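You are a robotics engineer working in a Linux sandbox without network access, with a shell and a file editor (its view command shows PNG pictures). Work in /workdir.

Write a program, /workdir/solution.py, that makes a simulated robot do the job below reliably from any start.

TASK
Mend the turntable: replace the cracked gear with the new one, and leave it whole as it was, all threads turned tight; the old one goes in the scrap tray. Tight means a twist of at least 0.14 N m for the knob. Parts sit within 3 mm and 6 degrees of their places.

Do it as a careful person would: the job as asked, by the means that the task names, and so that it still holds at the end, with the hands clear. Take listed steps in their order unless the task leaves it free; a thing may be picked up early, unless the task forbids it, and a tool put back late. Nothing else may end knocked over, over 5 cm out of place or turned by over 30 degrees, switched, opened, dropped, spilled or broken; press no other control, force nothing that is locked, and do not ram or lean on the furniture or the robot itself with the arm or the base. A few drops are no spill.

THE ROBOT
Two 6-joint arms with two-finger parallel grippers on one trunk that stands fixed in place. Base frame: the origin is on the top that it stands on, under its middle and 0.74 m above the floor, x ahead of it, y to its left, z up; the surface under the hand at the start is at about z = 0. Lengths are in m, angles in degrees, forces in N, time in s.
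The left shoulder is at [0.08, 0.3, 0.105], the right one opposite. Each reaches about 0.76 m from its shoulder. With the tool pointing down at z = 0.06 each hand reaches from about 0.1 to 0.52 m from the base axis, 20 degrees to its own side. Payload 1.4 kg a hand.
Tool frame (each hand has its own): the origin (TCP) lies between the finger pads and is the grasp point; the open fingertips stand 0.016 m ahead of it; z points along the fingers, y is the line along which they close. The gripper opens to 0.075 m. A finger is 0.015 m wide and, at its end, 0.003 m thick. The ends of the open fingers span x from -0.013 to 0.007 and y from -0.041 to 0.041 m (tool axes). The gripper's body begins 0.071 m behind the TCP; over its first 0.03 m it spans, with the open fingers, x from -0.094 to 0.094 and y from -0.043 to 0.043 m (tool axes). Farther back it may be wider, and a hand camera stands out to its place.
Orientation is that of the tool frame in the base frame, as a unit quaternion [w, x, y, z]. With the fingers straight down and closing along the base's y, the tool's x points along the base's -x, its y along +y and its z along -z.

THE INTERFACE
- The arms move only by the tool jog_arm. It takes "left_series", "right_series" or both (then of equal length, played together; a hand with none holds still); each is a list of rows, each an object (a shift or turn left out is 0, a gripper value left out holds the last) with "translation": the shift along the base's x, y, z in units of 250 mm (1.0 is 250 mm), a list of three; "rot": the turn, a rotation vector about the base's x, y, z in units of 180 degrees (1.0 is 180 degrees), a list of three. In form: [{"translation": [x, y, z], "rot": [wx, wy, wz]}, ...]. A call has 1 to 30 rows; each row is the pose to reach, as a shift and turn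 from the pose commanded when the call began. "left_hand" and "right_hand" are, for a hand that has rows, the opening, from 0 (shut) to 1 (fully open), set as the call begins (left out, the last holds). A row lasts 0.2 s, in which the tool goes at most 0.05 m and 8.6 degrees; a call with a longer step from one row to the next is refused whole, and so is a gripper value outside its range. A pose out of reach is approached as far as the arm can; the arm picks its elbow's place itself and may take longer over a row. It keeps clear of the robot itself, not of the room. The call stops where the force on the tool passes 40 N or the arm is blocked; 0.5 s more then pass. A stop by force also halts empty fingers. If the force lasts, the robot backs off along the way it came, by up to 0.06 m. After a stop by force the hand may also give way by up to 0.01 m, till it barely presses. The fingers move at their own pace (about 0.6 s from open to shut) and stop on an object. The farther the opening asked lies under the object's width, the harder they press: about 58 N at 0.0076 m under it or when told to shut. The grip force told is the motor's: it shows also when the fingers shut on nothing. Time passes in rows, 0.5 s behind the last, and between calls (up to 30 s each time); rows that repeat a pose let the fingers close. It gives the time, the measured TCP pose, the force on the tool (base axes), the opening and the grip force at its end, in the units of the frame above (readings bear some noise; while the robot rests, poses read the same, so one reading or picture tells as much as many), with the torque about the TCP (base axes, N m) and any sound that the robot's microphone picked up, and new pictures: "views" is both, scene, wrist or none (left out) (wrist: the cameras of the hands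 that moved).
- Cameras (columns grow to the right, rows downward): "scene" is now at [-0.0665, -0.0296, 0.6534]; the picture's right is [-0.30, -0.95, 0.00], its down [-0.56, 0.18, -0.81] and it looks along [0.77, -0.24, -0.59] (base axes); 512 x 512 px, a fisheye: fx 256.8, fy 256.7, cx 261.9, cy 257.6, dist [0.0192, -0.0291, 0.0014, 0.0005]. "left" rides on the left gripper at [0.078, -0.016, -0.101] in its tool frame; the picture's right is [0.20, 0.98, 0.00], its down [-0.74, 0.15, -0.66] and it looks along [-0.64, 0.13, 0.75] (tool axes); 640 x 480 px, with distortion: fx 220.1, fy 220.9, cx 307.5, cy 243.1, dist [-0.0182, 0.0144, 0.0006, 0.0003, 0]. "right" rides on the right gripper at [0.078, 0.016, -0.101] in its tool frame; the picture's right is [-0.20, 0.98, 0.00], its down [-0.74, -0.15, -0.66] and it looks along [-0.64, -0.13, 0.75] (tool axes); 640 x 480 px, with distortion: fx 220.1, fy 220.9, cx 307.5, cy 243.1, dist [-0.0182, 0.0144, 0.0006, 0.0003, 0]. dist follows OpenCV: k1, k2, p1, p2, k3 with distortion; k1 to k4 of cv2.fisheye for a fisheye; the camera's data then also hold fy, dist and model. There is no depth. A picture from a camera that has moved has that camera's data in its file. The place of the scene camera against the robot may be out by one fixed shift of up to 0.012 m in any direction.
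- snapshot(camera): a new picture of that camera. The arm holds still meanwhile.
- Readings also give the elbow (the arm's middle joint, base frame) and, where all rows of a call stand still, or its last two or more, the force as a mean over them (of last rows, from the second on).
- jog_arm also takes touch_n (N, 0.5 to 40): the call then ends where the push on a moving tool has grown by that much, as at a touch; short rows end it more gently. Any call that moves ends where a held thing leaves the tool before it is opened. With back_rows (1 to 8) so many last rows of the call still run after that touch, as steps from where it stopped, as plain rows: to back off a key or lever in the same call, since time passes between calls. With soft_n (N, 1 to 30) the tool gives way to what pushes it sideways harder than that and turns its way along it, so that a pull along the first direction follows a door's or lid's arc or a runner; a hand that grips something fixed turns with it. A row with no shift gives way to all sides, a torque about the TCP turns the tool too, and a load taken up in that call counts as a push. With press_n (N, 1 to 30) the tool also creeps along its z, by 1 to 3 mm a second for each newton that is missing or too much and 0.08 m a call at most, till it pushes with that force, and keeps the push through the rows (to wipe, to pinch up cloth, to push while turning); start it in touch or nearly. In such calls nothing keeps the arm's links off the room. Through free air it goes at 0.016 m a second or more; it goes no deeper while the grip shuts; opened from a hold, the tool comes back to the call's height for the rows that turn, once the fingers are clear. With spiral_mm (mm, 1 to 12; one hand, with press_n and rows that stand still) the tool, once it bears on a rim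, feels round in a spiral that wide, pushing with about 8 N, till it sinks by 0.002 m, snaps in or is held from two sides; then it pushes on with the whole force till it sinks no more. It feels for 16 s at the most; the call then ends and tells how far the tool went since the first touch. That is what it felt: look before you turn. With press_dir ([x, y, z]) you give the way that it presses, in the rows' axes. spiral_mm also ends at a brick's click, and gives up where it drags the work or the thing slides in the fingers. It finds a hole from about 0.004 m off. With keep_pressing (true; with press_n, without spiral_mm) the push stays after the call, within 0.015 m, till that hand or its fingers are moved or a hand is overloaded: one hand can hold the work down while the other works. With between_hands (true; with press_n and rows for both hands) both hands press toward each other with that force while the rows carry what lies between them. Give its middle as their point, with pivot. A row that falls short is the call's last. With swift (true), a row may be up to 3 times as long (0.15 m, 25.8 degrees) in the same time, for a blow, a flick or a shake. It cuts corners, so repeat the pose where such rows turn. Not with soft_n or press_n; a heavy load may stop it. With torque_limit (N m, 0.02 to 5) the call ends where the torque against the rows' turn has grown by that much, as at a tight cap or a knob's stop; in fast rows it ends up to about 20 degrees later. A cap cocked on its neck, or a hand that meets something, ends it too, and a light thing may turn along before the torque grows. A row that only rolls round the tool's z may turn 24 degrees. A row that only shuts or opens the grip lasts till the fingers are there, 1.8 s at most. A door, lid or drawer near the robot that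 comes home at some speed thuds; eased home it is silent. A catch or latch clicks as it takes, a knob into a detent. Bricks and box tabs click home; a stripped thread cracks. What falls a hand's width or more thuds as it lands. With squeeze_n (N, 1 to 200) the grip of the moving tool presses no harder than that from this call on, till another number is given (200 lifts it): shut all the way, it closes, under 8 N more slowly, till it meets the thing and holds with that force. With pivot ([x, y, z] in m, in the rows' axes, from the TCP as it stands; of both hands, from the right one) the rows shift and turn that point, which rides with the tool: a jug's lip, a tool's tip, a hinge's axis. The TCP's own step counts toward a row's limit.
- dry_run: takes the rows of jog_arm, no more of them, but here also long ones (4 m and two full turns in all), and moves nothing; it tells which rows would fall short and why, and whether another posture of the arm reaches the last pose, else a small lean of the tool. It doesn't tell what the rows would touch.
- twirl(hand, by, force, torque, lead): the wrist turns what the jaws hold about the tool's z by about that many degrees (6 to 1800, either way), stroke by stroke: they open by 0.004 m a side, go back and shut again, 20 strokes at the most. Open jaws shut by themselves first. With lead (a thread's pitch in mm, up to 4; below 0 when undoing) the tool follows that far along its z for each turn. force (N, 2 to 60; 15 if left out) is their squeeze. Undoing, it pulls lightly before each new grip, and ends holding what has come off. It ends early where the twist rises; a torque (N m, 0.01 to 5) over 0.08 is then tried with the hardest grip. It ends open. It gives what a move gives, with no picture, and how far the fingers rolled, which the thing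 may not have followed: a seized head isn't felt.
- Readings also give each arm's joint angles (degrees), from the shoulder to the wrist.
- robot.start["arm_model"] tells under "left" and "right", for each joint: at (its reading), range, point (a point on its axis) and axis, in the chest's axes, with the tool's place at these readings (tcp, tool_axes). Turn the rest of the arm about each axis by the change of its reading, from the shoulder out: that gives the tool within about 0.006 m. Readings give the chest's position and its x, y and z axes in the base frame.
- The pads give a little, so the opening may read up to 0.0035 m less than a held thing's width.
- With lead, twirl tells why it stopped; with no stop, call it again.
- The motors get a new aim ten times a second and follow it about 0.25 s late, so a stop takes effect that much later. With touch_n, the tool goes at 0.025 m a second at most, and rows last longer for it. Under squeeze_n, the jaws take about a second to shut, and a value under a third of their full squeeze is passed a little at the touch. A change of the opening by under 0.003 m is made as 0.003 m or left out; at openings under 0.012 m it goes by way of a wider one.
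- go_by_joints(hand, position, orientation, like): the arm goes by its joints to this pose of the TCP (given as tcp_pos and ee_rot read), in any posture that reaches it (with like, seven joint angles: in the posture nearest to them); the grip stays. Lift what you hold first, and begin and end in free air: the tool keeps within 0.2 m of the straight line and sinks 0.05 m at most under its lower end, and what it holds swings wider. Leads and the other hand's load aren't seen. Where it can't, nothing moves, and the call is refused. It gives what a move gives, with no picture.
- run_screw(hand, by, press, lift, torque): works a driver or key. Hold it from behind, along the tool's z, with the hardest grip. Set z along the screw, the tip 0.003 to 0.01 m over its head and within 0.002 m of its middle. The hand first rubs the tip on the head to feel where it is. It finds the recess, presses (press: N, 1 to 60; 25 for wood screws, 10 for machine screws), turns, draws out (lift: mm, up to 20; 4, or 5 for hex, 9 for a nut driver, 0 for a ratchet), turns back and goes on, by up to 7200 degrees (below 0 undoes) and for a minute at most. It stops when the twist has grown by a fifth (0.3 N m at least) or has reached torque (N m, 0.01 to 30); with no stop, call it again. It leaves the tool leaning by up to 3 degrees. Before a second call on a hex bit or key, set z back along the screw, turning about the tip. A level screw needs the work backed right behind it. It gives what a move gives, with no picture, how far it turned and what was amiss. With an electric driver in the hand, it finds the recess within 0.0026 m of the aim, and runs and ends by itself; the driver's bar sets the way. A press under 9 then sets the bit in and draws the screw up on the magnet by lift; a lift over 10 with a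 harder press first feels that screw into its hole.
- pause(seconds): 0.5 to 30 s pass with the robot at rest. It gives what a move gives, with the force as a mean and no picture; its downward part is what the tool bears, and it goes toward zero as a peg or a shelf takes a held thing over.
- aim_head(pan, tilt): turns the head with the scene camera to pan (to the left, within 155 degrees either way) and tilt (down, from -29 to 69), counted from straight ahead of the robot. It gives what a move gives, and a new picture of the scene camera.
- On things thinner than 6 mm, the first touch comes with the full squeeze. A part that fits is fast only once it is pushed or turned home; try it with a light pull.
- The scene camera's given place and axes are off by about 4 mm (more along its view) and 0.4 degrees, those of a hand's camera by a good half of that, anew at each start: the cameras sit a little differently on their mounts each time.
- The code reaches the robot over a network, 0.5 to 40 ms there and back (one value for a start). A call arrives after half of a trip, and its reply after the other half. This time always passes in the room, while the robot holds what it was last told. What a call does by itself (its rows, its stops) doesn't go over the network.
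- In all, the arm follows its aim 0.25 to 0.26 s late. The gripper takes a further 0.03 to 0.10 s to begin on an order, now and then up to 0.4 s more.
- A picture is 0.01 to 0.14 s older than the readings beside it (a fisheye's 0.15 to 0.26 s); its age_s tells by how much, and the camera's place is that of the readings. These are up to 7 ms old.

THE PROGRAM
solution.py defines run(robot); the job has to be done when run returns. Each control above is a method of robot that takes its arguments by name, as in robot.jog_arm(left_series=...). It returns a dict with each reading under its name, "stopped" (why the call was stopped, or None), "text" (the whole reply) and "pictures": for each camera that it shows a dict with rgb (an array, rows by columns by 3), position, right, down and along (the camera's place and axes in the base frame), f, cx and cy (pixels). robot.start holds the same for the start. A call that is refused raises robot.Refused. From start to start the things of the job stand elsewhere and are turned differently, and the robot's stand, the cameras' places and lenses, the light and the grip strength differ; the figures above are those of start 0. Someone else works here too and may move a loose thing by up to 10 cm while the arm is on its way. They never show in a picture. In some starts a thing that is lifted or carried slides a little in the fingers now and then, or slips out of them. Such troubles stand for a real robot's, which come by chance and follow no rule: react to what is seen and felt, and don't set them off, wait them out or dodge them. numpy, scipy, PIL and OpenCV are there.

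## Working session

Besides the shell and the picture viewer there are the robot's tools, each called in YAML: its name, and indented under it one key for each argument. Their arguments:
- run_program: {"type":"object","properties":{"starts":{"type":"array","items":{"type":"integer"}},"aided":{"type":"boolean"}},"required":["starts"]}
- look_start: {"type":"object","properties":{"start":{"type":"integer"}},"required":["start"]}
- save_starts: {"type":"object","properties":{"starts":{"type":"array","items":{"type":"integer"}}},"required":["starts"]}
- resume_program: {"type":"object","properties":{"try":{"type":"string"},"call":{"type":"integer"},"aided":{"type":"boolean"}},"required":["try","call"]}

Start 0 reads:
time: 0.0
left_tcp_pos: [0.399, 0.2967, 0.1297]
left_ee_rot: [0.003, -0.004, 1.0, -0.004]
left_contact_force: [-0.7, -0.3, 0.3]
left_moment: [0.0, -0.03, 0.01]
left_width: 0.075
left_gripper_force: 0.1
left_joint angles: [0.2, 24.8, 0.0, 73.1, 81.7, 89.5, 0.7]
left_elbow: [0.1909, 0.299, 0.3449]
right_tcp_pos: [0.3999, -0.2974, 0.1307]
right_ee_rot: [0.004, -0.005, 1.0, 0.004]
right_contact_force: [-1.1, -0.1, -1.0]
right_moment: [0.01, -0.02, 0.02]
right_width: 0.075
right_gripper_force: 0.0
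right_joint angles: [0.3, 24.9, 0.0, 72.8, 81.8, 89.5, -0.2]
right_elbow: [0.191, -0.2989, 0.3449]
chest position: [-0.0001, -0.0, 0.1051]
chest axes: [[1.0, 0.0, 0.0], [0.0, 1.0, 0.0], [0.0, 0.0, 1.0]]
head pan, tilt: [-17.5, 36.1]
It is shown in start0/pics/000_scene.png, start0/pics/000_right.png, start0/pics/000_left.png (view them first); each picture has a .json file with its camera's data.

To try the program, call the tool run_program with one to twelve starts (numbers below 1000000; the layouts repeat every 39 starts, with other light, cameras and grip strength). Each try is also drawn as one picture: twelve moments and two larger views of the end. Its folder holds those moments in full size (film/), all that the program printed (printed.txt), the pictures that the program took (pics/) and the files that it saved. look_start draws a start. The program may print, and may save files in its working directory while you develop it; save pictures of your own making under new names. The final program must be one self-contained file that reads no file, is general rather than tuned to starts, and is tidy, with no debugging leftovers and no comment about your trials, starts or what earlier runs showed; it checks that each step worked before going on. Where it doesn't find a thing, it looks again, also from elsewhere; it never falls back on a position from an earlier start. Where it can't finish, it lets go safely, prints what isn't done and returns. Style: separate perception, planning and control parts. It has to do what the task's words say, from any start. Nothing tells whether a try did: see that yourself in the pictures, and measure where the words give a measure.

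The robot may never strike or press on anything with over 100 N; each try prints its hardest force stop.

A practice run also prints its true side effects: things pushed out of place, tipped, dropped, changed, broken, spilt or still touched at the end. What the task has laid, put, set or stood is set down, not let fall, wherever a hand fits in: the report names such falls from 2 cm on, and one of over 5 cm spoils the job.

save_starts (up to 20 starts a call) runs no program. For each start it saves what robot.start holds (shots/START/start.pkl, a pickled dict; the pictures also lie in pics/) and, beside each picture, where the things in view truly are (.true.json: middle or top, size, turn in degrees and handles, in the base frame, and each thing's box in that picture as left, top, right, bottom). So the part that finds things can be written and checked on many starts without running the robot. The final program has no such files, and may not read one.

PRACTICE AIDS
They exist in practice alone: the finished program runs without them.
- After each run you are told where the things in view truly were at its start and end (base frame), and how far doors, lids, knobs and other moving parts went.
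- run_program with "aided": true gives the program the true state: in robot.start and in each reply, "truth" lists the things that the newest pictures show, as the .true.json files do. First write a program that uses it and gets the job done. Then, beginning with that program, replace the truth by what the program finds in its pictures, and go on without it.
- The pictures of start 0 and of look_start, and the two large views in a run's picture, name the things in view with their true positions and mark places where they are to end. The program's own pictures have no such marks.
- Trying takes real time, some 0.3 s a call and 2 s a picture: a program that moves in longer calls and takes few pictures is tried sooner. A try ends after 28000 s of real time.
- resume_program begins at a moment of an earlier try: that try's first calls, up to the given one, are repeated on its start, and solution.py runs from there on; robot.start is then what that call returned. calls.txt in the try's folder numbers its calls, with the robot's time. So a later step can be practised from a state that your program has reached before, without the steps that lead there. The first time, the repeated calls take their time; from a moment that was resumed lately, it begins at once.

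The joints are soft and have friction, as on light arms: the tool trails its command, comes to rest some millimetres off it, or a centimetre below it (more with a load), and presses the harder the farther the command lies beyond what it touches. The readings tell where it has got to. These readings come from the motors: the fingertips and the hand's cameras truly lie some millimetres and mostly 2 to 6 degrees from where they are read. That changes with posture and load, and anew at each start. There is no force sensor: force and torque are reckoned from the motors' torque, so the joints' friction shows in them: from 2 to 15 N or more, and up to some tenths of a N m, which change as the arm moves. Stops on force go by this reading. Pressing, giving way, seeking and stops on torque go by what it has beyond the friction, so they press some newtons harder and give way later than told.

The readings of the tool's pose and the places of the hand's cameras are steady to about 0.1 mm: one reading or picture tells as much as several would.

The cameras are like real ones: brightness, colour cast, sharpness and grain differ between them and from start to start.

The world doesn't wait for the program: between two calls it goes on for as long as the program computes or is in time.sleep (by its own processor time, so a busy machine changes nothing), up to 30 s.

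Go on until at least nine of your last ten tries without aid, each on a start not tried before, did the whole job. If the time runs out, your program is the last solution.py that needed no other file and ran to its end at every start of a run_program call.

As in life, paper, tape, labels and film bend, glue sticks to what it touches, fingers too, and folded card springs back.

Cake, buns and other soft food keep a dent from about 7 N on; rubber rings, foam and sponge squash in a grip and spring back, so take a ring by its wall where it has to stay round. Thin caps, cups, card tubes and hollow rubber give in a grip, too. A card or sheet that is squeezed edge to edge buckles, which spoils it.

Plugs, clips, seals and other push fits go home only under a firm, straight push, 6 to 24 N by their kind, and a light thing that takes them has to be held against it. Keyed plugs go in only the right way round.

```bash
cd /workdir; ls -laR . | head -50; cat start0/pics/*.json; nproc; free -g; python3 -c "import numpy, scipy, cv2, PIL; print(numpy.__version__, scipy.__version__, cv2.__version__, PIL.__version__)"; python3 --version
```

```text
.:
total 16
drwxr-xr-x  4 agent agent 4096 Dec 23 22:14 .
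drwxr-xr-x 22 root  root  4096 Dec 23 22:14 ..
drwxr-xr-x  2 agent agent 4096 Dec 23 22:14 pics
drwxr-xr-x  3 agent agent 4096 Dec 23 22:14 start0

./pics:
total 8
drwxr-xr-x 2 agent agent 4096 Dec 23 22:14 .
drwxr-xr-x 4 agent agent 4096 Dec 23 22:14 ..

./start0:
total 12
drwxr-xr-x 3 agent agent 4096 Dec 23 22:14 .
drwxr-xr-x 4 agent agent 4096 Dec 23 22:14 ..
drwxr-xr-x 2 agent agent 4096 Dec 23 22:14 pics

./start0/pics:
total 1052
drwxr-xr-x 2 agent agent   4096 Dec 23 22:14 .
drwxr-xr-x 3 agent agent   4096 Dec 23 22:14 ..
-rw-r--r-- 1 agent agent    277 Jan  1  1970 000_left.json
-rw-r--r-- 1 agent agent 335523 Jan  1  1970 000_left.png
-rw-r--r-- 1 agent agent    278 Jan  1  1970 000_right.json
-rw-r--r-- 1 agent agent 400757 Jan  1  1970 000_right.png
-rw-r--r-- 1 agent agent    277 Jan  1  1970 000_scene.json
-rw-r--r-- 1 agent agent 318585 Jan  1  1970 000_scene.png
{"position": [0.3223, 0.2808, 0.2304], "right": [-0.2106, 0.9775, -0.0093], "down": [0.7333, 0.1643, 0.6598], "along": [0.6465, 0.1322, -0.7514], "f": 220.1, "cx": 307.5, "cy": 243.1, "fy": 220.9, "dist": [-0.0182, 0.0144, 0.0006, 0.0003, 0], "model": "radial", "age_s": 0.087}{"position": [0.3201, -0.2818, 0.2306], "right": [0.1953, 0.9807, 0.0093], "down": [0.7341, -0.1525, 0.6617], "along": [0.6504, -0.1223, -0.7497], "f": 220.1, "cx": 307.5, "cy": 243.1, "fy": 220.9, "dist": [-0.0182, 0.0144, 0.0006, 0.0003, 0], "model": "radial", "age_s": 0.093}{"position": [-0.0665, -0.0296, 0.6534], "right": [-0.3015, -0.9535, 0.0], "down": [-0.5619, 0.1777, -0.8079], "along": [0.7703, -0.2436, -0.5893], "f": 256.8, "cx": 261.9, "cy": 257.6, "fy": 256.7, "dist": [0.0192, -0.0291, 0.0014, 0.0005], "model": "fisheye", "age_s": 0.216}2
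               total        used        free      shared  buff/cache   available
Mem:               3           0           3           0           0           3
Swap:              0           0           0
2.3.5 1.16.1 4.12.0 12.3.0
Python 3.13.15
```

View /workdir/start0/pics/000_scene.png

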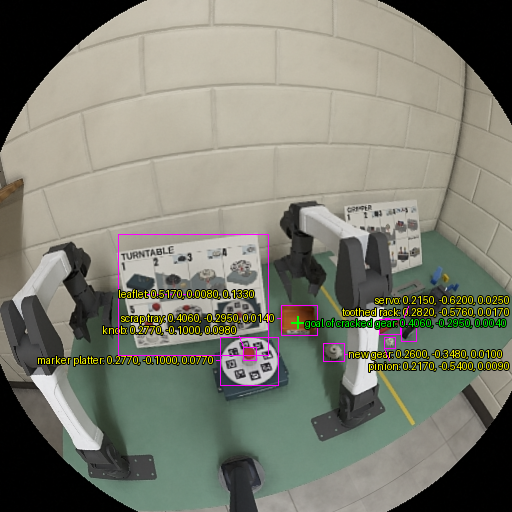

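View /workdir/start0/pics/000_right.png

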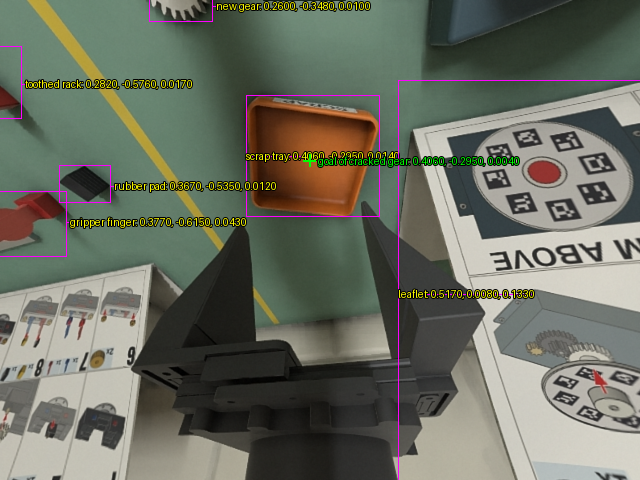

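View /workdir/start0/pics/000_left.png

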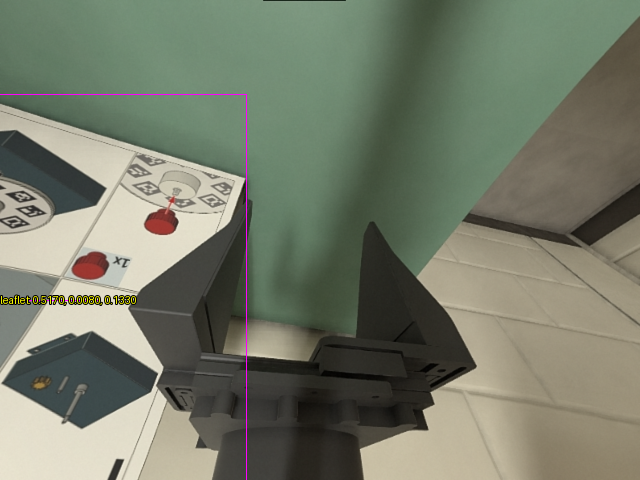

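save_starts:
  starts: [0,1,2,3,4,5,6,7,8,9,10,11,12,13,14,15,16,17,18,19]

```text
shots/0: start.pkl, pics/000_scene.true.json, pics/000_right.true.json, pics/000_left.true.json
shots/1: start.pkl, pics/000_scene.true.json, pics/000_right.true.json, pics/000_left.true.json
shots/2: start.pkl, pics/000_scene.true.json, pics/000_right.true.json, pics/000_left.true.json
shots/3: start.pkl, pics/000_scene.true.json, pics/000_right.true.json, pics/000_left.true.json
shots/4: start.pkl, pics/000_scene.true.json, pics/000_right.true.json, pics/000_left.true.json
shots/5: start.pkl, pics/000_scene.true.json, pics/000_right.true.json, pics/000_left.true.json
shots/6: start.pkl, pics/000_scene.true.json, pics/000_right.true.json, pics/000_left.true.json
start 7: the simulator could not run this start; take another
start 8: the simulator could not run this start; take another
shots/9: start.pkl, pics/000_scene.true.json, pics/000_right.true.json, pics/000_left.true.json
shots/10: start.pkl, pics/000_scene.true.json, pics/000_right.true.json, pics/000_left.true.json
shots/11: start.pkl, pics/000_scene.true.json, pics/000_right.true.json, pics/000_left.true.json
shots/12: start.pkl, pics/000_scene.true.json, pics/000_right.true.json, pics/000_left.true.json
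shots/13: start.pkl, pics/000_scene.true.json, pics/000_right.true.json, pics/000_left.true.json
shots/14: start.pkl, pics/000_scene.true.json, pics/000_right.true.json, pics/000_left.true.json
shots/15: start.pkl, pics/000_scene.true.json, pics/000_right.true.json, pics/000_left.true.json
shots/16: start.pkl, pics/000_scene.true.json, pics/000_right.true.json, pics/000_left.true.json
shots/17: start.pkl, pics/000_scene.true.json, pics/000_right.true.json, pics/000_left.true.json
shots/18: start.pkl, pics/000_scene.true.json, pics/000_right.true.json, pics/000_left.true.json
shots/19: start.pkl, pics/000_scene.true.json, pics/000_right.true.json, pics/000_left.true.json
```

```bash
cd /workdir; ls -R shots/0; cat shots/0/pics/000_scene.true.json; echo; python3 -c "
import pickle
d=pickle.load(open('shots/0/start.pkl','rb'))
for k,v in d.items():
    if k=='pictures':
        for c,p in v.items(): print(c,{a:(b if a!='rgb' else b.shape) for a,b in p.items()})
    else: print(k,':',v)
"
```

```text
shots/0:
pics
start.pkl

shots/0/pics:
000_left.json
000_left.png
000_left.true.json
000_right.json
000_right.png
000_right.true.json
000_scene.json
000_scene.png
000_scene.true.json
{"time_s": 0.0, "things": [{"name": "new gear", "centre": [0.26, -0.348, 0.01], "size": [0.056, 0.056, 0.02], "yaw": -39.0, "tilt": 0, "foot_top_z": [0.0, 0.02], "box": [323, 343, 344, 361]}, {"name": "marker platter", "centre": [0.277, -0.1, 0.077], "size": [0.144, 0.14, 0.021], "yaw": -90.0, "tilt": 0, "foot_top_z": [0.066, 0.087], "box": [220, 337, 278, 385]}, {"name": "knob", "centre": [0.277, -0.1, 0.098], "size": [0.03, 0.03, 0.021], "yaw": -90.0, "tilt": 0, "foot_top_z": [0.088, 0.109], "box": [243, 347, 256, 360]}, {"name": "scrap tray", "top": [0.406, -0.295, 0.004], "size": [0.104, 0.094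], "yaw": -112.0}, {"name": "scrap tray", "centre": [0.406, -0.295, 0.014], "size": [0.11, 0.1, 0.028], "yaw": -112.0, "tilt": 0, "foot_top_z": [0.0, 0.028], "box": [281, 305, 317, 335]}, {"name": "rubber pad", "centre": [0.367, -0.535, 0.012], "size": [0.016, 0.027, 0.024], "yaw": -75.0, "tilt": 0, "foot_top_z": [0.0, 0.024]}, {"name": "leaflet", "centre": [0.517, 0.008, 0.133], "size": [0.42, 0.193, 0.265], "yaw": -95.0, "tilt": 0, "foot_top_z": [0.0, 0.265], "box": [118, 234, 268, 355]}, {"name": "toothed rack", "centre": [0.282, -0.576, 0.017], "size": [0.1, 0.036, 0.034], "yaw": -85.0, "tilt": 0, "foot_top_z": [0.0, 0.034], "box": [379, 319, 400, 334]}, {"name": "pinion", "centre": [0.217, -0.54, 0.009], "size": [0.032, 0.031, 0.018], "yaw": 0.0, "tilt": 0, "foot_top_z": [0.0, 0.018], "box": [384, 337, 395, 348]}, {"name": "gripper finger", "centre": [0.377, -0.615, 0.043], "size": [0.022, 0.034, 0.086], "yaw": -100.0, "tilt": 0, "foot_top_z": [0.0, 0.086]}, {"name": "servo", "centre": [0.215, -0.62, 0.025], "size": [0.04, 0.02, 0.049], "yaw": -78.0, "tilt": 0, "foot_top_z": [0.0, 0.049], "box": [401, 324, 416, 341]}]}
stopped : None
text : time: 0.0
left_tcp_pos: [0.399, 0.2967, 0.1297]
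left_ee_rot: [0.003, -0.004, 1.0, -0.004]
left_contact_force: [-0.7, -0.3, 0.3]
left_moment: [0.0, -0.03, 0.01]
left_width: 0.075
left_gripper_force: 0.1
left_joint angles: [0.2, 24.8, 0.0, 73.1, 81.7, 89.5, 0.7]
left_elbow: [0.1909, 0.299, 0.3449]
right_tcp_pos: [0.3999, -0.2974, 0.1307]
right_ee_rot: [0.004, -0.005, 1.0, 0.004]
right_contact_force: [-1.1, -0.1, -1.0]
right_moment: [0.01, -0.02, 0.02]
right_width: 0.075
right_gripper_force: 0.0
right_joint angles: [0.3, 24.9, 0.0, 72.8, 81.8, 89.5, -0.2]
right_elbow: [0.191, -0.2989, 0.3449]
chest position: [-0.0001, -0.0, 0.1051]
chest axes: [[1.0, 0.0, 0.0], [0.0, 1.0, 0.0], [0.0, 0.0, 1.0]]
head pan, tilt: [-17.5, 36.1]
time : 0.0
left_tcp_pos : [0.399, 0.2967, 0.1297]
left_ee_rot : [0.003, -0.004, 1.0, -0.004]
left_contact_force : [-0.7, -0.3, 0.3]
left_moment : [0.0, -0.03, 0.01]
left_width : 0.075
left_gripper_force : 0.1
left_joint angles : [0.2, 24.8, 0.0, 73.1, 81.7, 89.5, 0.7]
left_elbow : [0.1909, 0.299, 0.3449]
right_tcp_pos : [0.3999, -0.2974, 0.1307]
right_ee_rot : [0.004, -0.005, 1.0, 0.004]
right_contact_force : [-1.1, -0.1, -1.0]
right_moment : [0.01, -0.02, 0.02]
right_width : 0.075
right_gripper_force : 0.0
right_joint angles : [0.3, 24.9, 0.0, 72.8, 81.8, 89.5, -0.2]
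right_elbow : [0.191, -0.2989, 0.3449]
chest position : [-0.0001, -0.0, 0.1051]
chest axes : [[1.0, 0.0, 0.0], [0.0, 1.0, 0.0], [0.0, 0.0, 1.0]]
head pan, tilt : [-17.5, 36.1]
scene {'position': array([-0.0665, -0.0296,  0.6534]), 'right': array([-0.3015, -0.9535,  0.    ]), 'down': array([-0.5619,  0.1777, -0.8079]), 'along': array([ 0.7703, -0.2436, -0.5893]), 'f': 256.8, 'cx': 261.9, 'cy': 257.6, 'fy': 256.7, 'dist': array([ 0.0192, -0.0291,  0.0014,  0.0005]), 'model': 'fisheye', 'age_s': 0.216, 'rgb': (512, 512, 3)}
right {'position': array([ 0.3201, -0.2818,  0.2306]), 'right': array([0.1953, 0.9807, 0.0093]), 'down': array([ 0.7341, -0.1525,  0.6617]), 'along': array([ 0.6504, -0.1223, -0.7497]), 'f': 220.1, 'cx': 307.5, 'cy': 243.1, 'fy': 220.9, 'dist': array([-0.0182,  0.0144,  0.0006,  0.0003,  0.    ]), 'model': 'radial', 'age_s': 0.093, 'rgb': (480, 640, 3)}
left {'position': array([0.3223, 0.2808, 0.2304]), 'right': array([-0.2106,  0.9775, -0.0093]), 'down': array([0.7333, 0.1643, 0.6598]), 'along': array([ 0.6465,  0.1322, -0.7514]), 'f': 220.1, 'cx': 307.5, 'cy': 243.1, 'fy': 220.9, 'dist': array([-0.0182,  0.0144,  0.0006,  0.0003,  0.    ]), 'model': 'radial', 'age_s': 0.087, 'rgb': (480, 640, 3)}
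arm_model : {'left': {'at': [0.23, 24.81, 0.0, 73.07, 81.75, 89.54, 0.71], 'range': [[-148.0, 173.0], [-88.0, 118.0], [0.0, 0.0], [2.0, 175.0], [-88.0, 88.0], [2.0, 178.0], [-118.0, 118.0]], 'point': [[0.06, 0.3, -0.0409], [0.08, 0.2999, 0.0], [0.08, 0.2999, 0.0], [0.1908, 0.2995, 0.2397], [0.4417, 0.2985, 0.2655], [0.4817, 0.2983, 0.1918], [0.4424, 0.2982, 0.1562]], 'axis': [[0.0, 0.0, -1.0], [0.004, 1.0, 0.0], [0.0, 0.0, 0.0], [0.004, 1.0, 0.0], [0.004, 1.0, 0.0], [1.0, -0.004, 0.0065], [-0.0064, 0.008, 0.9999]], 'slides': [False, False, False, False, False, False, False], 'tcp': [0.3992, 0.2968, 0.0249], 'tool_axes': [[-0.9999, -0.0084, -0.0064], [-0.0083, 0.9999, -0.0081], [0.0064, -0.008, -0.9999]]}, 'right': {'at': [0.25, 24.86, 0.0, 72.8, 81.84, 89.53, -0.22], 'range': [[-148.0, 173.0], [-88.0, 118.0], [0.0, 0.0], [2.0, 175.0], [-88.0, 88.0], [2.0, 178.0], [-118.0, 118.0]], 'point': [[0.06, -0.3, -0.0409], [0.08, -0.2999, 0.0], [0.08, -0.2999, 0.0], [0.191, -0.2994, 0.2396], [0.4418, -0.2983, 0.2664], [0.4819, -0.2982, 0.1927], [0.4427, -0.298, 0.1571]], 'axis': [[0.0, 0.0, 1.0], [-0.0044, 1.0, 0.0], [0.0, 0.0, 0.0], [-0.0044, 1.0, 0.0], [-0.0044, 1.0, 0.0], [-1.0, -0.0044, -0.0086], [0.0086, 0.0082, -0.9999]], 'slides': [False, False, False, False, False, False, False], 'tcp': [0.3999, -0.2973, 0.0257], 'tool_axes': [[-0.9999, -0.0083, -0.0086], [-0.0083, 0.9999, 0.0081], [0.0086, 0.0082, -0.9999]]}}
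```

save_starts:
  starts: [20,21,22,23,24,25,26,27,28,29,30,31,32,33,34,35,36,37,38]

```text
shots/20: start.pkl, pics/000_scene.true.json, pics/000_right.true.json, pics/000_left.true.json
shots/21: start.pkl, pics/000_scene.true.json, pics/000_right.true.json, pics/000_left.true.json
shots/22: start.pkl, pics/000_scene.true.json, pics/000_right.true.json, pics/000_left.true.json
shots/23: start.pkl, pics/000_scene.true.json, pics/000_right.true.json, pics/000_left.true.json
shots/24: start.pkl, pics/000_scene.true.json, pics/000_right.true.json, pics/000_left.true.json
shots/25: start.pkl, pics/000_scene.true.json, pics/000_right.true.json, pics/000_left.true.json
shots/26: start.pkl, pics/000_scene.true.json, pics/000_right.true.json, pics/000_left.true.json
shots/27: start.pkl, pics/000_scene.true.json, pics/000_right.true.json, pics/000_left.true.json
shots/28: start.pkl, pics/000_scene.true.json, pics/000_right.true.json, pics/000_left.true.json
shots/29: start.pkl, pics/000_scene.true.json, pics/000_right.true.json, pics/000_left.true.json
shots/30: start.pkl, pics/000_scene.true.json, pics/000_right.true.json, pics/000_left.true.json
shots/31: start.pkl, pics/000_scene.true.json, pics/000_right.true.json, pics/000_left.true.json
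shots/32: start.pkl, pics/000_scene.true.json, pics/000_right.true.json, pics/000_left.true.json
shots/33: start.pkl, pics/000_scene.true.json, pics/000_right.true.json, pics/000_left.true.json
shots/34: start.pkl, pics/000_scene.true.json, pics/000_right.true.json, pics/000_left.true.json
shots/35: start.pkl, pics/000_scene.true.json, pics/000_right.true.json, pics/000_left.true.json
shots/36: start.pkl, pics/000_scene.true.json, pics/000_right.true.json, pics/000_left.true.json
shots/37: start.pkl, pics/000_scene.true.json, pics/000_right.true.json, pics/000_left.true.json
shots/38: start.pkl, pics/000_scene.true.json, pics/000_right.true.json, pics/000_left.true.json
```

```bash
cd /workdir; mkdir -p tools view; cat > tools/summary.py <<'E'
import json,glob,os,pickle
for s in sorted(int(x) for x in os.listdir('shots')):
    if not os.path.exists(f'shots/{s}/start.pkl'): continue
    th={}
    for c in ('scene','left','right'):
        for t in json.load(open(f'shots/{s}/pics/000_{c}.true.json'))['things']:
            if 'centre' in t: th[t['name']]=t
    d=pickle.load(open(f'shots/{s}/start.pkl','rb'))
    def f(n):
        t=th.get(n)
        return '   -   ' if not t else '%6.3f %6.3f %5.3f y%4d'%(*t['centre'],t['yaw'])
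    print(s,'| P',f('marker platter'),'| G',f('new gear'),'| T',f('scrap tray'),'| L',f('leaflet'),d['head pan, tilt'], d['right_tcp_pos'])
    print('     ',[ (n,t['centre'][:2]) for n,t in th.items() if n not in('marker platter','new gear','scrap tray','leaflet','knob')], [th[n]['size'] for n in ('marker platter','new gear','knob','scrap tray') if n in th])
E
python3 tools/summary.py
python3 - <<'E'
from PIL import Image
import os
ss=[s for s in sorted(int(x) for x in os.listdir('/workdir/shots')) if os.path.exists(f'/workdir/shots/{s}/start.pkl')]
for k in range(0,len(ss),12):
    im=Image.new('RGB',(512*4,400*3))
    for i,s in enumerate(ss[k:k+12]):
        im.paste(Image.open(f'/workdir/shots/{s}/pics/000_scene.png').crop((0,112,512,512)),((i%4)*512,(i//4)*400))
    im.save(f'/workdir/view/sheet{k//12}.png')
E
```

```text
0 | P  0.277 -0.100 0.077 y -90 | G  0.260 -0.348 0.010 y -39 | T  0.406 -0.295 0.014 y-112 | L  0.517  0.008 0.133 y -95 [-17.5, 36.1] [0.3999, -0.2974, 0.1307]
      [('rubber pad', [0.367, -0.535]), ('toothed rack', [0.282, -0.576]), ('pinion', [0.217, -0.54]), ('gripper finger', [0.377, -0.615]), ('servo', [0.215, -0.62])] [[0.144, 0.14, 0.021], [0.056, 0.056, 0.02], [0.03, 0.03, 0.021], [0.11, 0.1, 0.028]]
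1 | P  0.277 -0.100 0.077 y -90 | G  0.146 -0.233 0.010 y-109 | T  0.368 -0.288 0.014 y-109 | L  0.566 -0.125 0.133 y -95 [2.0, 42.7] [0.3998, -0.2966, 0.1303]
      [('rubber pad', [0.367, -0.535]), ('toothed rack', [0.282, -0.576]), ('pinion', [0.217, -0.54]), ('gripper finger', [0.377, -0.615]), ('servo', [0.215, -0.62])] [[0.144, 0.14, 0.021], [0.056, 0.056, 0.02], [0.03, 0.03, 0.021], [0.11, 0.1, 0.028]]
2 | P  0.267 -0.158 0.077 y -45 | G  0.225 -0.348 0.010 y  72 | T  0.422 -0.306 0.014 y -62 | L  0.485 -0.057 0.133 y -47 [-35.0, 60.0] [0.3994, -0.2969, 0.1307]
      [('pinion', [0.535, -0.511]), ('rubber pad', [0.638, -0.402]), ('toothed rack', [0.606, -0.491]), ('servo', [0.591, -0.569]), ('gripper finger', [0.701, -0.451])] [[0.144, 0.14, 0.021], [0.056, 0.056, 0.02], [0.03, 0.03, 0.021], [0.11, 0.1, 0.028]]
3 | P  0.277 -0.100 0.077 y -90 | G  0.258 -0.307 0.010 y -74 | T  0.371 -0.312 0.014 y -87 | L  0.567 -0.188 0.133 y -83 [10.8, 63.6] [0.3997, -0.2971, 0.1307]
      [('rubber pad', [0.367, -0.535]), ('toothed rack', [0.282, -0.576]), ('pinion', [0.217, -0.54]), ('gripper finger', [0.377, -0.615]), ('servo', [0.215, -0.62])] [[0.144, 0.14, 0.021], [0.056, 0.056, 0.02], [0.03, 0.03, 0.021], [0.11, 0.1, 0.028]]
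4 | P  0.227 -0.100 0.077 y -90 | G  0.369 -0.099 0.010 y-174 | T  0.309 -0.319 0.014 y -71 | L  0.537 -0.207 0.133 y -87 [2.5, 47.1] [0.3993, -0.2966, 0.1306]
      [('rubber pad', [0.317, -0.535]), ('gripper finger', [0.327, -0.615]), ('toothed rack', [0.232, -0.576]), ('pinion', [0.167, -0.54]), ('servo', [0.165, -0.62])] [[0.144, 0.14, 0.021], [0.056, 0.056, 0.02], [0.03, 0.03, 0.021], [0.11, 0.1, 0.028]]
5 | P  0.277 -0.100 0.077 y -90 | G  0.303 -0.280 0.010 y 138 | T  0.436 -0.301 0.014 y -67 | L  0.518  0.003 0.133 y -91 [-29.9, 68.8] [0.3996, -0.2971, 0.1307]
      [('rubber pad', [0.367, -0.535]), ('toothed rack', [0.282, -0.576]), ('pinion', [0.217, -0.54]), ('gripper finger', [0.377, -0.615]), ('servo', [0.215, -0.62])] [[0.144, 0.14, 0.021], [0.056, 0.056, 0.02], [0.03, 0.03, 0.021], [0.11, 0.1, 0.028]]
6 | P  0.267 -0.158 0.077 y -45 | G  0.278 -0.373 0.010 y 117 | T  0.485 -0.244 0.014 y -45 | L  0.375  0.086 0.133 y -39 [-1.8, 35.0] [0.3993, -0.2962, 0.1284]
      [('pinion', [0.535, -0.511]), ('rubber pad', [0.638, -0.402]), ('servo', [0.591, -0.569]), ('gripper finger', [0.701, -0.451])] [[0.144, 0.14, 0.021], [0.056, 0.056, 0.02], [0.03, 0.03, 0.021], [0.11, 0.1, 0.028]]
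9 | P  0.277 -0.100 0.077 y -90 | G  0.218 -0.227 0.010 y -14 | T  0.307 -0.385 0.014 y  -7 | L  0.593 -0.123 0.133 y -84 [-5.9, 68.8] [0.3999, -0.2974, 0.1308]
      [('rubber pad', [0.367, -0.535]), ('toothed rack', [0.282, -0.576]), ('pinion', [0.217, -0.54]), ('gripper finger', [0.377, -0.615]), ('servo', [0.215, -0.62])] [[0.144, 0.14, 0.021], [0.056, 0.056, 0.02], [0.03, 0.03, 0.021], [0.11, 0.1, 0.028]]
10 | P  0.267 -0.158 0.077 y -45 | G  0.274 -0.381 0.010 y  72 | T  0.413 -0.304 0.014 y -66 | L  0.520 -0.004 0.133 y -52 [-26.8, 54.2] [0.3997, -0.2968, 0.1304]
      [('pinion', [0.535, -0.511]), ('rubber pad', [0.638, -0.402]), ('servo', [0.591, -0.569]), ('gripper finger', [0.701, -0.451])] [[0.144, 0.14, 0.021], [0.056, 0.056, 0.02], [0.03, 0.03, 0.021], [0.11, 0.1, 0.028]]
11 | P  0.267 -0.158 0.077 y -45 | G  0.291 -0.388 0.010 y-155 | T  0.434 -0.333 0.014 y-158 | L  0.556 -0.051 0.133 y -64 [-43.8, 34.0] [0.3999, -0.2967, 0.1305]
      [('pinion', [0.535, -0.511]), ('rubber pad', [0.638, -0.402]), ('servo', [0.591, -0.569]), ('gripper finger', [0.701, -0.451])] [[0.144, 0.14, 0.021], [0.056, 0.056, 0.02], [0.03, 0.03, 0.021], [0.11, 0.1, 0.028]]
12 | P  0.277 -0.100 0.077 y -90 | G  0.127 -0.187 0.010 y 117 | T  0.308 -0.297 0.014 y -98 | L  0.540 -0.207 0.133 y -82 [-8.7, 56.3] [0.3994, -0.2968, 0.1304]
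      [('rubber pad', [0.367, -0.535]), ('toothed rack', [0.282, -0.576]), ('pinion', [0.217, -0.54]), ('gripper finger', [0.377, -0.615]), ('servo', [0.215, -0.62])] [[0.144, 0.14, 0.021], [0.056, 0.056, 0.02], [0.03, 0.03, 0.021], [0.11, 0.1, 0.028]]
13 | P  0.277  0.400 0.077 y -90 | G  0.160  0.218 0.010 y -36 | T  0.328  0.188 0.014 y -78 | L  0.541  0.465 0.133 y -95 [42.7, 64.2] [0.399, -0.2968, 0.1306]
      [('slotted cover', [0.392, -0.28]), ('gripper finger', [0.377, -0.115]), ('toothed rack', [0.282, -0.076]), ('servo', [0.215, -0.12]), ('rubber pad', [0.367, -0.035]), ('pinion', [0.217, -0.04])] [[0.144, 0.14, 0.021], [0.056, 0.056, 0.02], [0.03, 0.03, 0.021], [0.11, 0.1, 0.028]]
14 | P  0.277 -0.100 0.077 y -90 | G  0.154 -0.161 0.010 y  87 | T  0.292 -0.294 0.014 y -89 | L  0.540 -0.082 0.133 y -85 [-47.2, 56.1] [0.3996, -0.297, 0.1307]
      [('rubber pad', [0.367, -0.535]), ('toothed rack', [0.282, -0.576]), ('pinion', [0.217, -0.54]), ('gripper finger', [0.377, -0.615]), ('servo', [0.215, -0.62])] [[0.144, 0.14, 0.021], [0.056, 0.056, 0.02], [0.03, 0.03, 0.021], [0.11, 0.1, 0.028]]
15 | P  0.277 -0.100 0.077 y -90 | G  0.155 -0.115 0.010 y  45 | T  0.290 -0.312 0.014 y -60 | L  0.556 -0.051 0.133 y -87 [-54.1, 68.2] [0.3997, -0.2965, 0.1309]
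      [('rubber pad', [0.367, -0.535]), ('toothed rack', [0.282, -0.576]), ('pinion', [0.217, -0.54]), ('gripper finger', [0.377, -0.615]), ('servo', [0.215, -0.62])] [[0.144, 0.14, 0.021], [0.056, 0.056, 0.02], [0.03, 0.03, 0.021], [0.11, 0.1, 0.028]]
16 | P  0.267 -0.158 0.077 y -45 | G  0.313 -0.391 0.010 y  50 | T  0.457 -0.339 0.014 y 153 | L  0.583 -0.027 0.133 y -40 [-13.0, 38.1] [0.3991, -0.2966, 0.1305]
      [('pinion', [0.535, -0.511]), ('rubber pad', [0.638, -0.402]), ('servo', [0.591, -0.569]), ('gripper finger', [0.701, -0.451])] [[0.144, 0.14, 0.021], [0.056, 0.056, 0.02], [0.03, 0.03, 0.021], [0.11, 0.1, 0.028]]
17 | P  0.277 -0.150 0.077 y -90 | G  0.163 -0.200 0.010 y  88 | T  0.315 -0.393 0.014 y-127 | L  0.547 -0.056 0.133 y -83 [-31.8, 66.7] [0.4001, -0.2967, 0.1313]
      [('rubber pad', [0.367, -0.585]), ('toothed rack', [0.282, -0.626]), ('pinion', [0.217, -0.59]), ('gripper finger', [0.377, -0.665]), ('servo', [0.215, -0.67])] [[0.144, 0.14, 0.021], [0.056, 0.056, 0.02], [0.03, 0.03, 0.021], [0.11, 0.1, 0.028]]
18 | P  0.227 -0.100 0.077 y -90 | G  0.088 -0.141 0.010 y -91 | T  0.282 -0.262 0.014 y  24 | L  0.553 -0.227 0.133 y -87 [-14.4, 66.1] [0.3997, -0.2967, 0.1308]
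      [('rubber pad', [0.317, -0.535]), ('gripper finger', [0.327, -0.615]), ('toothed rack', [0.232, -0.576]), ('pinion', [0.167, -0.54]), ('servo', [0.165, -0.62])] [[0.144, 0.14, 0.021], [0.056, 0.056, 0.02], [0.03, 0.03, 0.021], [0.11, 0.1, 0.028]]
19 | P  0.277 -0.100 0.077 y -90 | G  0.215 -0.222 0.010 y-149 | T  0.369 -0.283 0.014 y -88 | L  0.562 -0.015 0.133 y -97 [-46.0, 67.9] [0.3992, -0.2968, 0.1307]
      [('rubber pad', [0.367, -0.535]), ('toothed rack', [0.282, -0.576]), ('pinion', [0.217, -0.54]), ('gripper finger', [0.377, -0.615]), ('servo', [0.215, -0.62])] [[0.144, 0.14, 0.021], [0.056, 0.056, 0.02], [0.03, 0.03, 0.021], [0.11, 0.1, 0.028]]
20 | P  0.267 -0.158 0.077 y -45 | G  0.358 -0.440 0.010 y-140 | T  0.430 -0.263 0.014 y -55 | L  0.475 -0.018 0.133 y -46 [-19.6, 37.0] [0.3997, -0.2966, 0.1305]
      [('pinion', [0.535, -0.511]), ('rubber pad', [0.638, -0.402]), ('gripper finger', [0.701, -0.451])] [[0.144, 0.14, 0.021], [0.056, 0.056, 0.02], [0.03, 0.03, 0.021], [0.11, 0.1, 0.028]]
21 | P  0.277 -0.100 0.077 y -90 | G  0.270 -0.319 0.010 y  36 | T  0.432 -0.293 0.014 y -75 | L  0.559  0.019 0.133 y -78 [-41.9, 57.2] [0.3995, -0.2969, 0.1306]
      [('rubber pad', [0.367, -0.535]), ('toothed rack', [0.282, -0.576]), ('pinion', [0.217, -0.54]), ('gripper finger', [0.377, -0.615]), ('servo', [0.215, -0.62])] [[0.144, 0.14, 0.021], [0.056, 0.056, 0.02], [0.03, 0.03, 0.021], [0.11, 0.1, 0.028]]
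22 | P  0.267 -0.158 0.077 y -45 | G  0.272 -0.373 0.010 y-149 | T  0.422 -0.285 0.014 y -78 | L  0.535 -0.010 0.133 y -51 [-18.7, 54.1] [0.3992, -0.2968, 0.1304]
      [('pinion', [0.535, -0.511]), ('rubber pad', [0.638, -0.402]), ('servo', [0.591, -0.569])] [[0.144, 0.14, 0.021], [0.056, 0.056, 0.02], [0.03, 0.03, 0.021], [0.11, 0.1, 0.028]]
23 | P  0.277 -0.100 0.077 y -90 | G  0.160 -0.189 0.010 y-113 | T  0.243 -0.378 0.014 y  86 | L  0.545 -0.004 0.133 y -88 [-15.8, 68.8] [0.3994, -0.2969, 0.1303]
      [('rubber pad', [0.367, -0.535]), ('toothed rack', [0.282, -0.576]), ('pinion', [0.217, -0.54]), ('gripper finger', [0.377, -0.615]), ('servo', [0.215, -0.62])] [[0.144, 0.14, 0.021], [0.056, 0.056, 0.02], [0.03, 0.03, 0.021], [0.11, 0.1, 0.028]]
24 | P  0.277 -0.100 0.077 y -90 | G  0.268 -0.218 0.011 y  -3 | T  0.345 -0.377 0.014 y 169 | L  0.559  0.008 0.133 y -74 [-28.7, 37.2] [0.3995, -0.2971, 0.1306]
      [('rubber pad', [0.367, -0.535]), ('toothed rack', [0.282, -0.576]), ('pinion', [0.217, -0.54]), ('gripper finger', [0.377, -0.615]), ('servo', [0.215, -0.62])] [[0.144, 0.14, 0.021], [0.056, 0.056, 0.02], [0.03, 0.03, 0.021], [0.11, 0.1, 0.028]]
25 | P  0.267 -0.158 0.077 y -45 | G  0.356 -0.398 0.010 y  77 | T  0.478 -0.338 0.014 y  -4 | L  0.479 -0.021 0.133 y -47 [-23.0, 50.8] [0.3998, -0.2969, 0.1308]
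      [('pinion', [0.535, -0.511]), ('rubber pad', [0.638, -0.402]), ('servo', [0.591, -0.569])] [[0.144, 0.14, 0.021], [0.056, 0.056, 0.02], [0.03, 0.03, 0.021], [0.11, 0.1, 0.028]]
26 | P  0.267 -0.158 0.077 y -45 | G  0.307 -0.342 0.010 y -88 | T  0.456 -0.210 0.014 y -69 | L  0.487  0.064 0.133 y -48 [5.3, 68.8] [0.3997, -0.2968, 0.1306]
      [('pinion', [0.535, -0.511]), ('rubber pad', [0.638, -0.402]), ('servo', [0.591, -0.569])] [[0.144, 0.14, 0.021], [0.056, 0.056, 0.02], [0.03, 0.03, 0.021], [0.11, 0.1, 0.028]]
27 | P  0.277 -0.100 0.077 y -90 | G  0.149 -0.195 0.010 y -15 | T  0.299 -0.307 0.014 y   7 | L  0.548 -0.216 0.133 y-107 [-48.0, 68.8] [0.3996, -0.2968, 0.1306]
      [('rubber pad', [0.367, -0.535]), ('toothed rack', [0.282, -0.576]), ('pinion', [0.217, -0.54]), ('gripper finger', [0.377, -0.615]), ('servo', [0.215, -0.62])] [[0.144, 0.14, 0.021], [0.056, 0.056, 0.02], [0.03, 0.03, 0.021], [0.11, 0.1, 0.028]]
28 | P  0.277 -0.100 0.077 y -90 | G  0.166 -0.176 0.010 y 152 | T  0.255 -0.298 0.014 y -90 | L  0.597 -0.198 0.133 y -83 [4.3, 39.8] [0.3996, -0.2968, 0.1306]
      [('rubber pad', [0.367, -0.535]), ('toothed rack', [0.282, -0.576]), ('pinion', [0.217, -0.54]), ('gripper finger', [0.377, -0.615]), ('servo', [0.215, -0.62])] [[0.144, 0.14, 0.021], [0.056, 0.056, 0.02], [0.03, 0.03, 0.021], [0.11, 0.1, 0.028]]
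29 | P  0.267 -0.158 0.077 y -45 | G  0.317 -0.344 0.010 y 146 | T  0.464 -0.318 0.014 y  10 | L  0.440  0.034 0.133 y -55 [-21.3, 65.7] [0.4, -0.297, 0.1309]
      [('pinion', [0.535, -0.511]), ('rubber pad', [0.638, -0.402]), ('toothed rack', [0.606, -0.491]), ('servo', [0.591, -0.569])] [[0.144, 0.14, 0.021], [0.056, 0.056, 0.02], [0.03, 0.03, 0.021], [0.11, 0.1, 0.028]]
30 | P  0.277  0.400 0.077 y -90 | G  0.253  0.204 0.010 y  25 | T    -    | L  0.493  0.488 0.133 y -89 [50.9, 42.2] [0.3989, -0.2966, 0.1307]
      [('slotted cover', [0.392, -0.28]), ('gripper finger', [0.377, -0.115]), ('toothed rack', [0.282, -0.076]), ('servo', [0.215, -0.12]), ('rubber pad', [0.367, -0.035]), ('pinion', [0.217, -0.04])] [[0.144, 0.14, 0.021], [0.056, 0.056, 0.02], [0.03, 0.03, 0.021]]
31 | P  0.196 -0.087 0.077 y -45 | G  0.149 -0.197 0.010 y-117 | T  0.264 -0.304 0.014 y  88 | L  0.357  0.035 0.133 y -44 [-32.2, 68.8] [0.3997, -0.2969, 0.1307]
      [('pinion', [0.465, -0.441]), ('rubber pad', [0.567, -0.331]), ('toothed rack', [0.536, -0.42]), ('servo', [0.52, -0.499]), ('gripper finger', [0.631, -0.38]), ('slotted cover', [0.758, -0.486])] [[0.144, 0.14, 0.021], [0.056, 0.056, 0.02], [0.03, 0.03, 0.021], [0.11, 0.1, 0.028]]
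32 | P  0.277  0.400 0.077 y -90 | G  0.141  0.238 0.010 y   2 | T  0.329  0.214 0.014 y -88 | L  0.484  0.512 0.133 y -90 [58.0, 52.0] [0.399, -0.297, 0.1307]
      [('slotted cover', [0.392, -0.28]), ('gripper finger', [0.377, -0.115]), ('toothed rack', [0.282, -0.076]), ('servo', [0.215, -0.12]), ('rubber pad', [0.367, -0.035]), ('pinion', [0.217, -0.04])] [[0.144, 0.14, 0.021], [0.056, 0.056, 0.02], [0.03, 0.03, 0.021], [0.11, 0.1, 0.028]]
33 | P  0.277 -0.100 0.077 y -90 | G  0.144 -0.157 0.010 y-138 | T  0.333 -0.268 0.014 y -68 | L  0.560 -0.195 0.133 y -86 [-37.2, 45.5] [0.3998, -0.2973, 0.1309]
      [('rubber pad', [0.367, -0.535]), ('toothed rack', [0.282, -0.576]), ('pinion', [0.217, -0.54]), ('gripper finger', [0.377, -0.615]), ('servo', [0.215, -0.62])] [[0.144, 0.14, 0.021], [0.056, 0.056, 0.02], [0.03, 0.03, 0.021], [0.11, 0.1, 0.028]]
34 | P  0.267 -0.158 0.077 y -45 | G  0.371 -0.388 0.010 y-127 | T  0.475 -0.267 0.014 y -42 | L  0.501  0.031 0.133 y -55 [-52.0, 64.7] [0.3997, -0.2972, 0.131]
      [('pinion', [0.535, -0.511]), ('rubber pad', [0.638, -0.402]), ('gripper finger', [0.701, -0.451])] [[0.144, 0.14, 0.021], [0.056, 0.056, 0.02], [0.03, 0.03, 0.021], [0.11, 0.1, 0.028]]
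35 | P  0.267 -0.158 0.077 y -45 | G  0.222 -0.351 0.010 y  29 | T  0.463 -0.312 0.014 y -78 | L  0.581 -0.021 0.133 y -38 [-30.4, 66.2] [0.3999, -0.297, 0.1306]
      [('pinion', [0.535, -0.511]), ('rubber pad', [0.638, -0.402]), ('toothed rack', [0.606, -0.491]), ('servo', [0.591, -0.569]), ('gripper finger', [0.701, -0.451])] [[0.144, 0.14, 0.021], [0.056, 0.056, 0.02], [0.03, 0.03, 0.021], [0.11, 0.1, 0.028]]
36 | P  0.277 -0.100 0.077 y -90 | G  0.177 -0.136 0.010 y   7 | T  0.253 -0.297 0.014 y -91 | L  0.598 -0.170 0.133 y -92 [2.1, 67.3] [0.3994, -0.2967, 0.1308]
      [('rubber pad', [0.367, -0.535]), ('toothed rack', [0.282, -0.576]), ('pinion', [0.217, -0.54]), ('gripper finger', [0.377, -0.615]), ('servo', [0.215, -0.62])] [[0.144, 0.14, 0.021], [0.056, 0.056, 0.02], [0.03, 0.03, 0.021], [0.11, 0.1, 0.028]]
37 | P  0.267 -0.158 0.077 y -45 | G  0.320 -0.358 0.010 y  69 | T  0.476 -0.185 0.014 y -39 | L  0.481  0.088 0.133 y -50 [-43.3, 47.2] [0.3995, -0.2965, 0.1307]
      [('pinion', [0.535, -0.511]), ('rubber pad', [0.638, -0.402]), ('servo', [0.591, -0.569]), ('gripper finger', [0.701, -0.451])] [[0.144, 0.14, 0.021], [0.056, 0.056, 0.02], [0.03, 0.03, 0.021], [0.11, 0.1, 0.028]]
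38 | P  0.277 -0.100 0.077 y -90 | G  0.182 -0.219 0.010 y 130 | T  0.330 -0.279 0.014 y -67 | L  0.570 -0.165 0.133 y -99 [-3.1, 47.5] [0.3993, -0.2972, 0.1308]
      [('rubber pad', [0.367, -0.535]), ('toothed rack', [0.282, -0.576]), ('pinion', [0.217, -0.54]), ('gripper finger', [0.377, -0.615]), ('servo', [0.215, -0.62])] [[0.144, 0.14, 0.021], [0.056, 0.056, 0.02], [0.03, 0.03, 0.021], [0.11, 0.1, 0.028]]
```

View /workdir/view/sheet0.png

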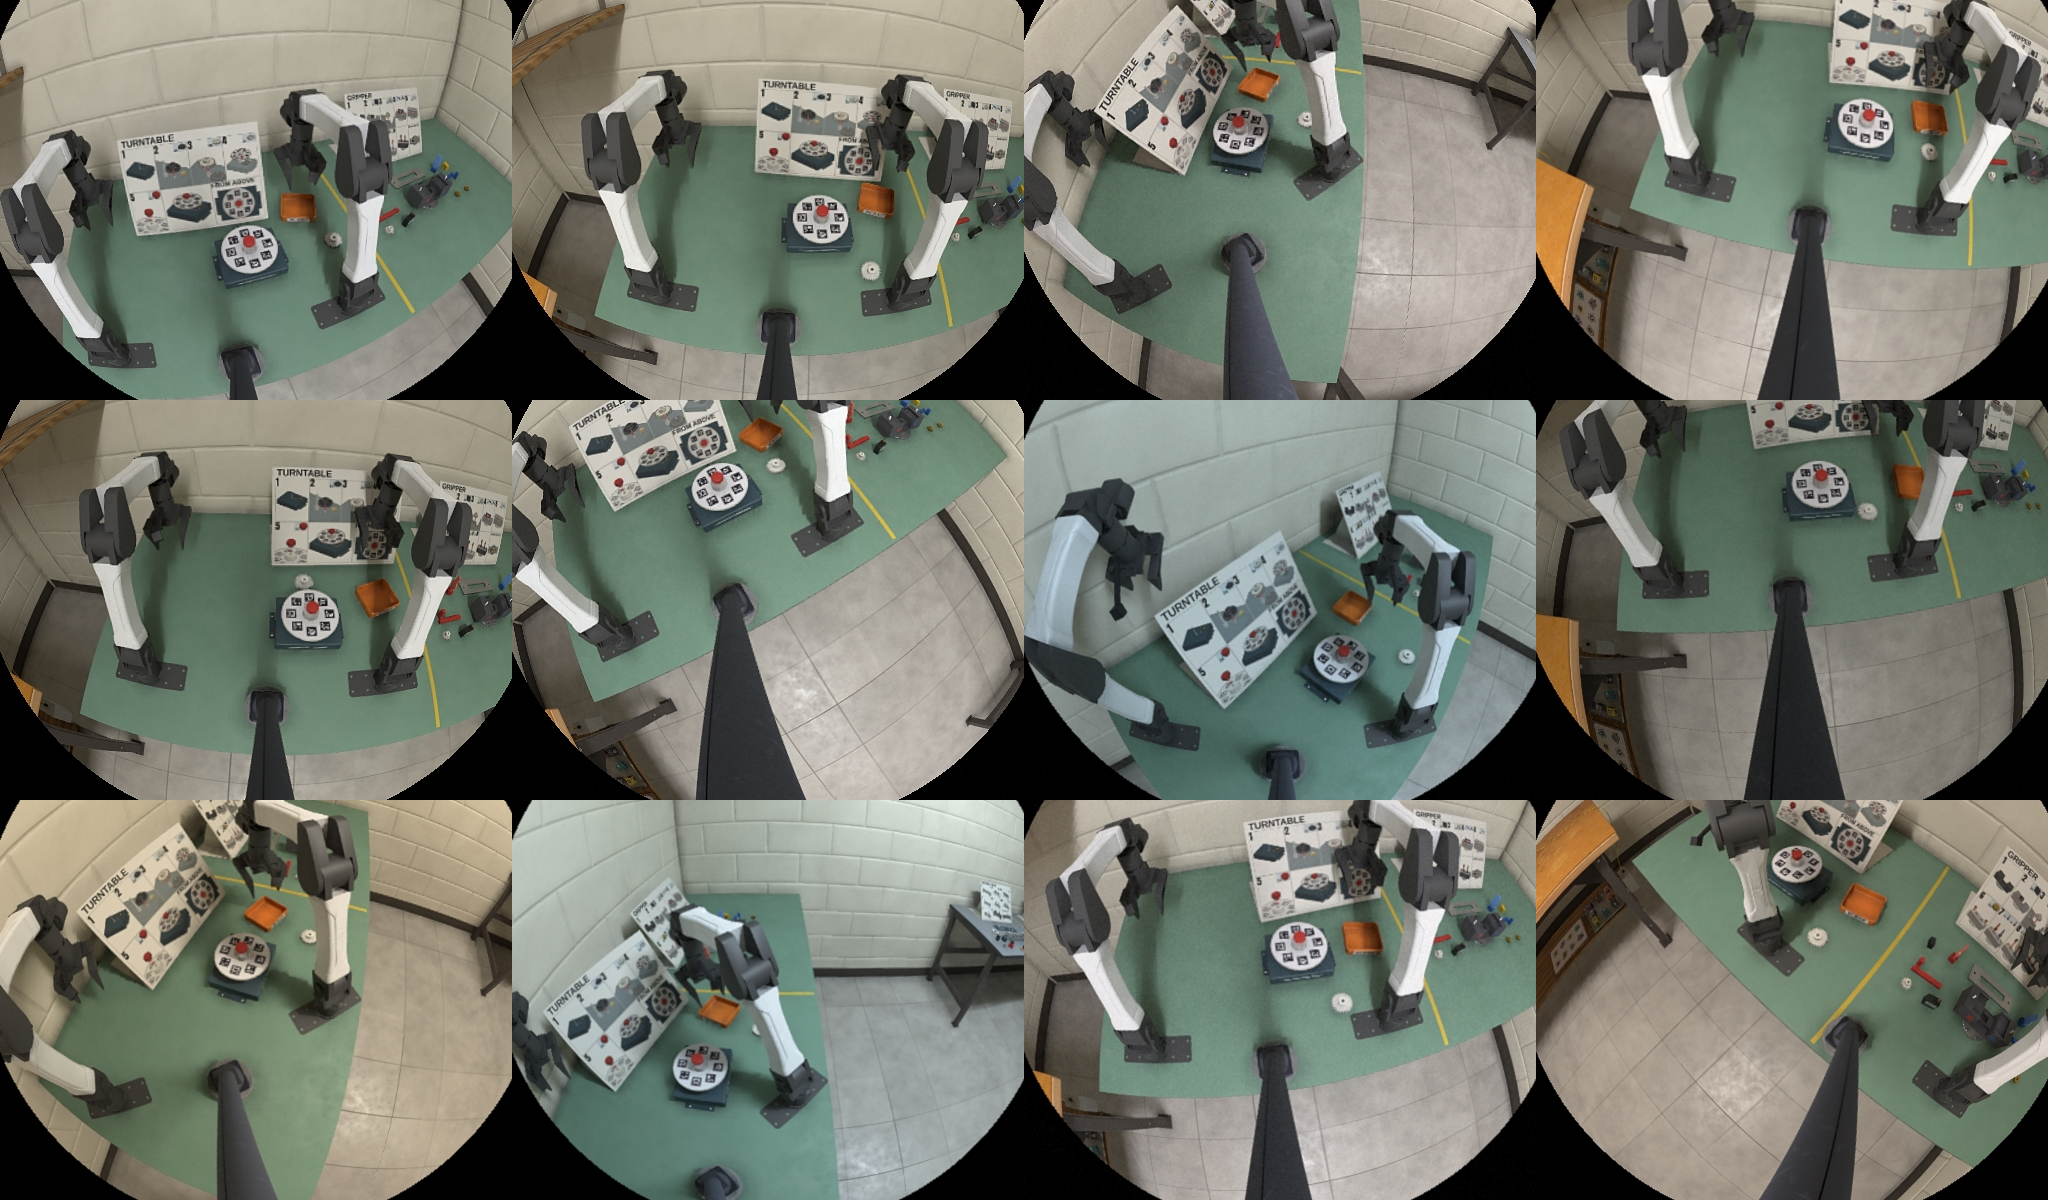

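```bash
cd /workdir; python3 - <<'E'
from PIL import Image
im=Image.new('RGB',(640*3,480*2))
for i,(s,c) in enumerate([(4,'right'),(12,'right'),(18,'right'),(27,'right'),(13,'left'),(32,'left')]):
    im.paste(Image.open(f'/workdir/shots/{s}/pics/000_{c}.png').rotate(180),((i%3)*640,(i//3)*480))
im.save('view/a.png')
E
```

```text
(no output)
```

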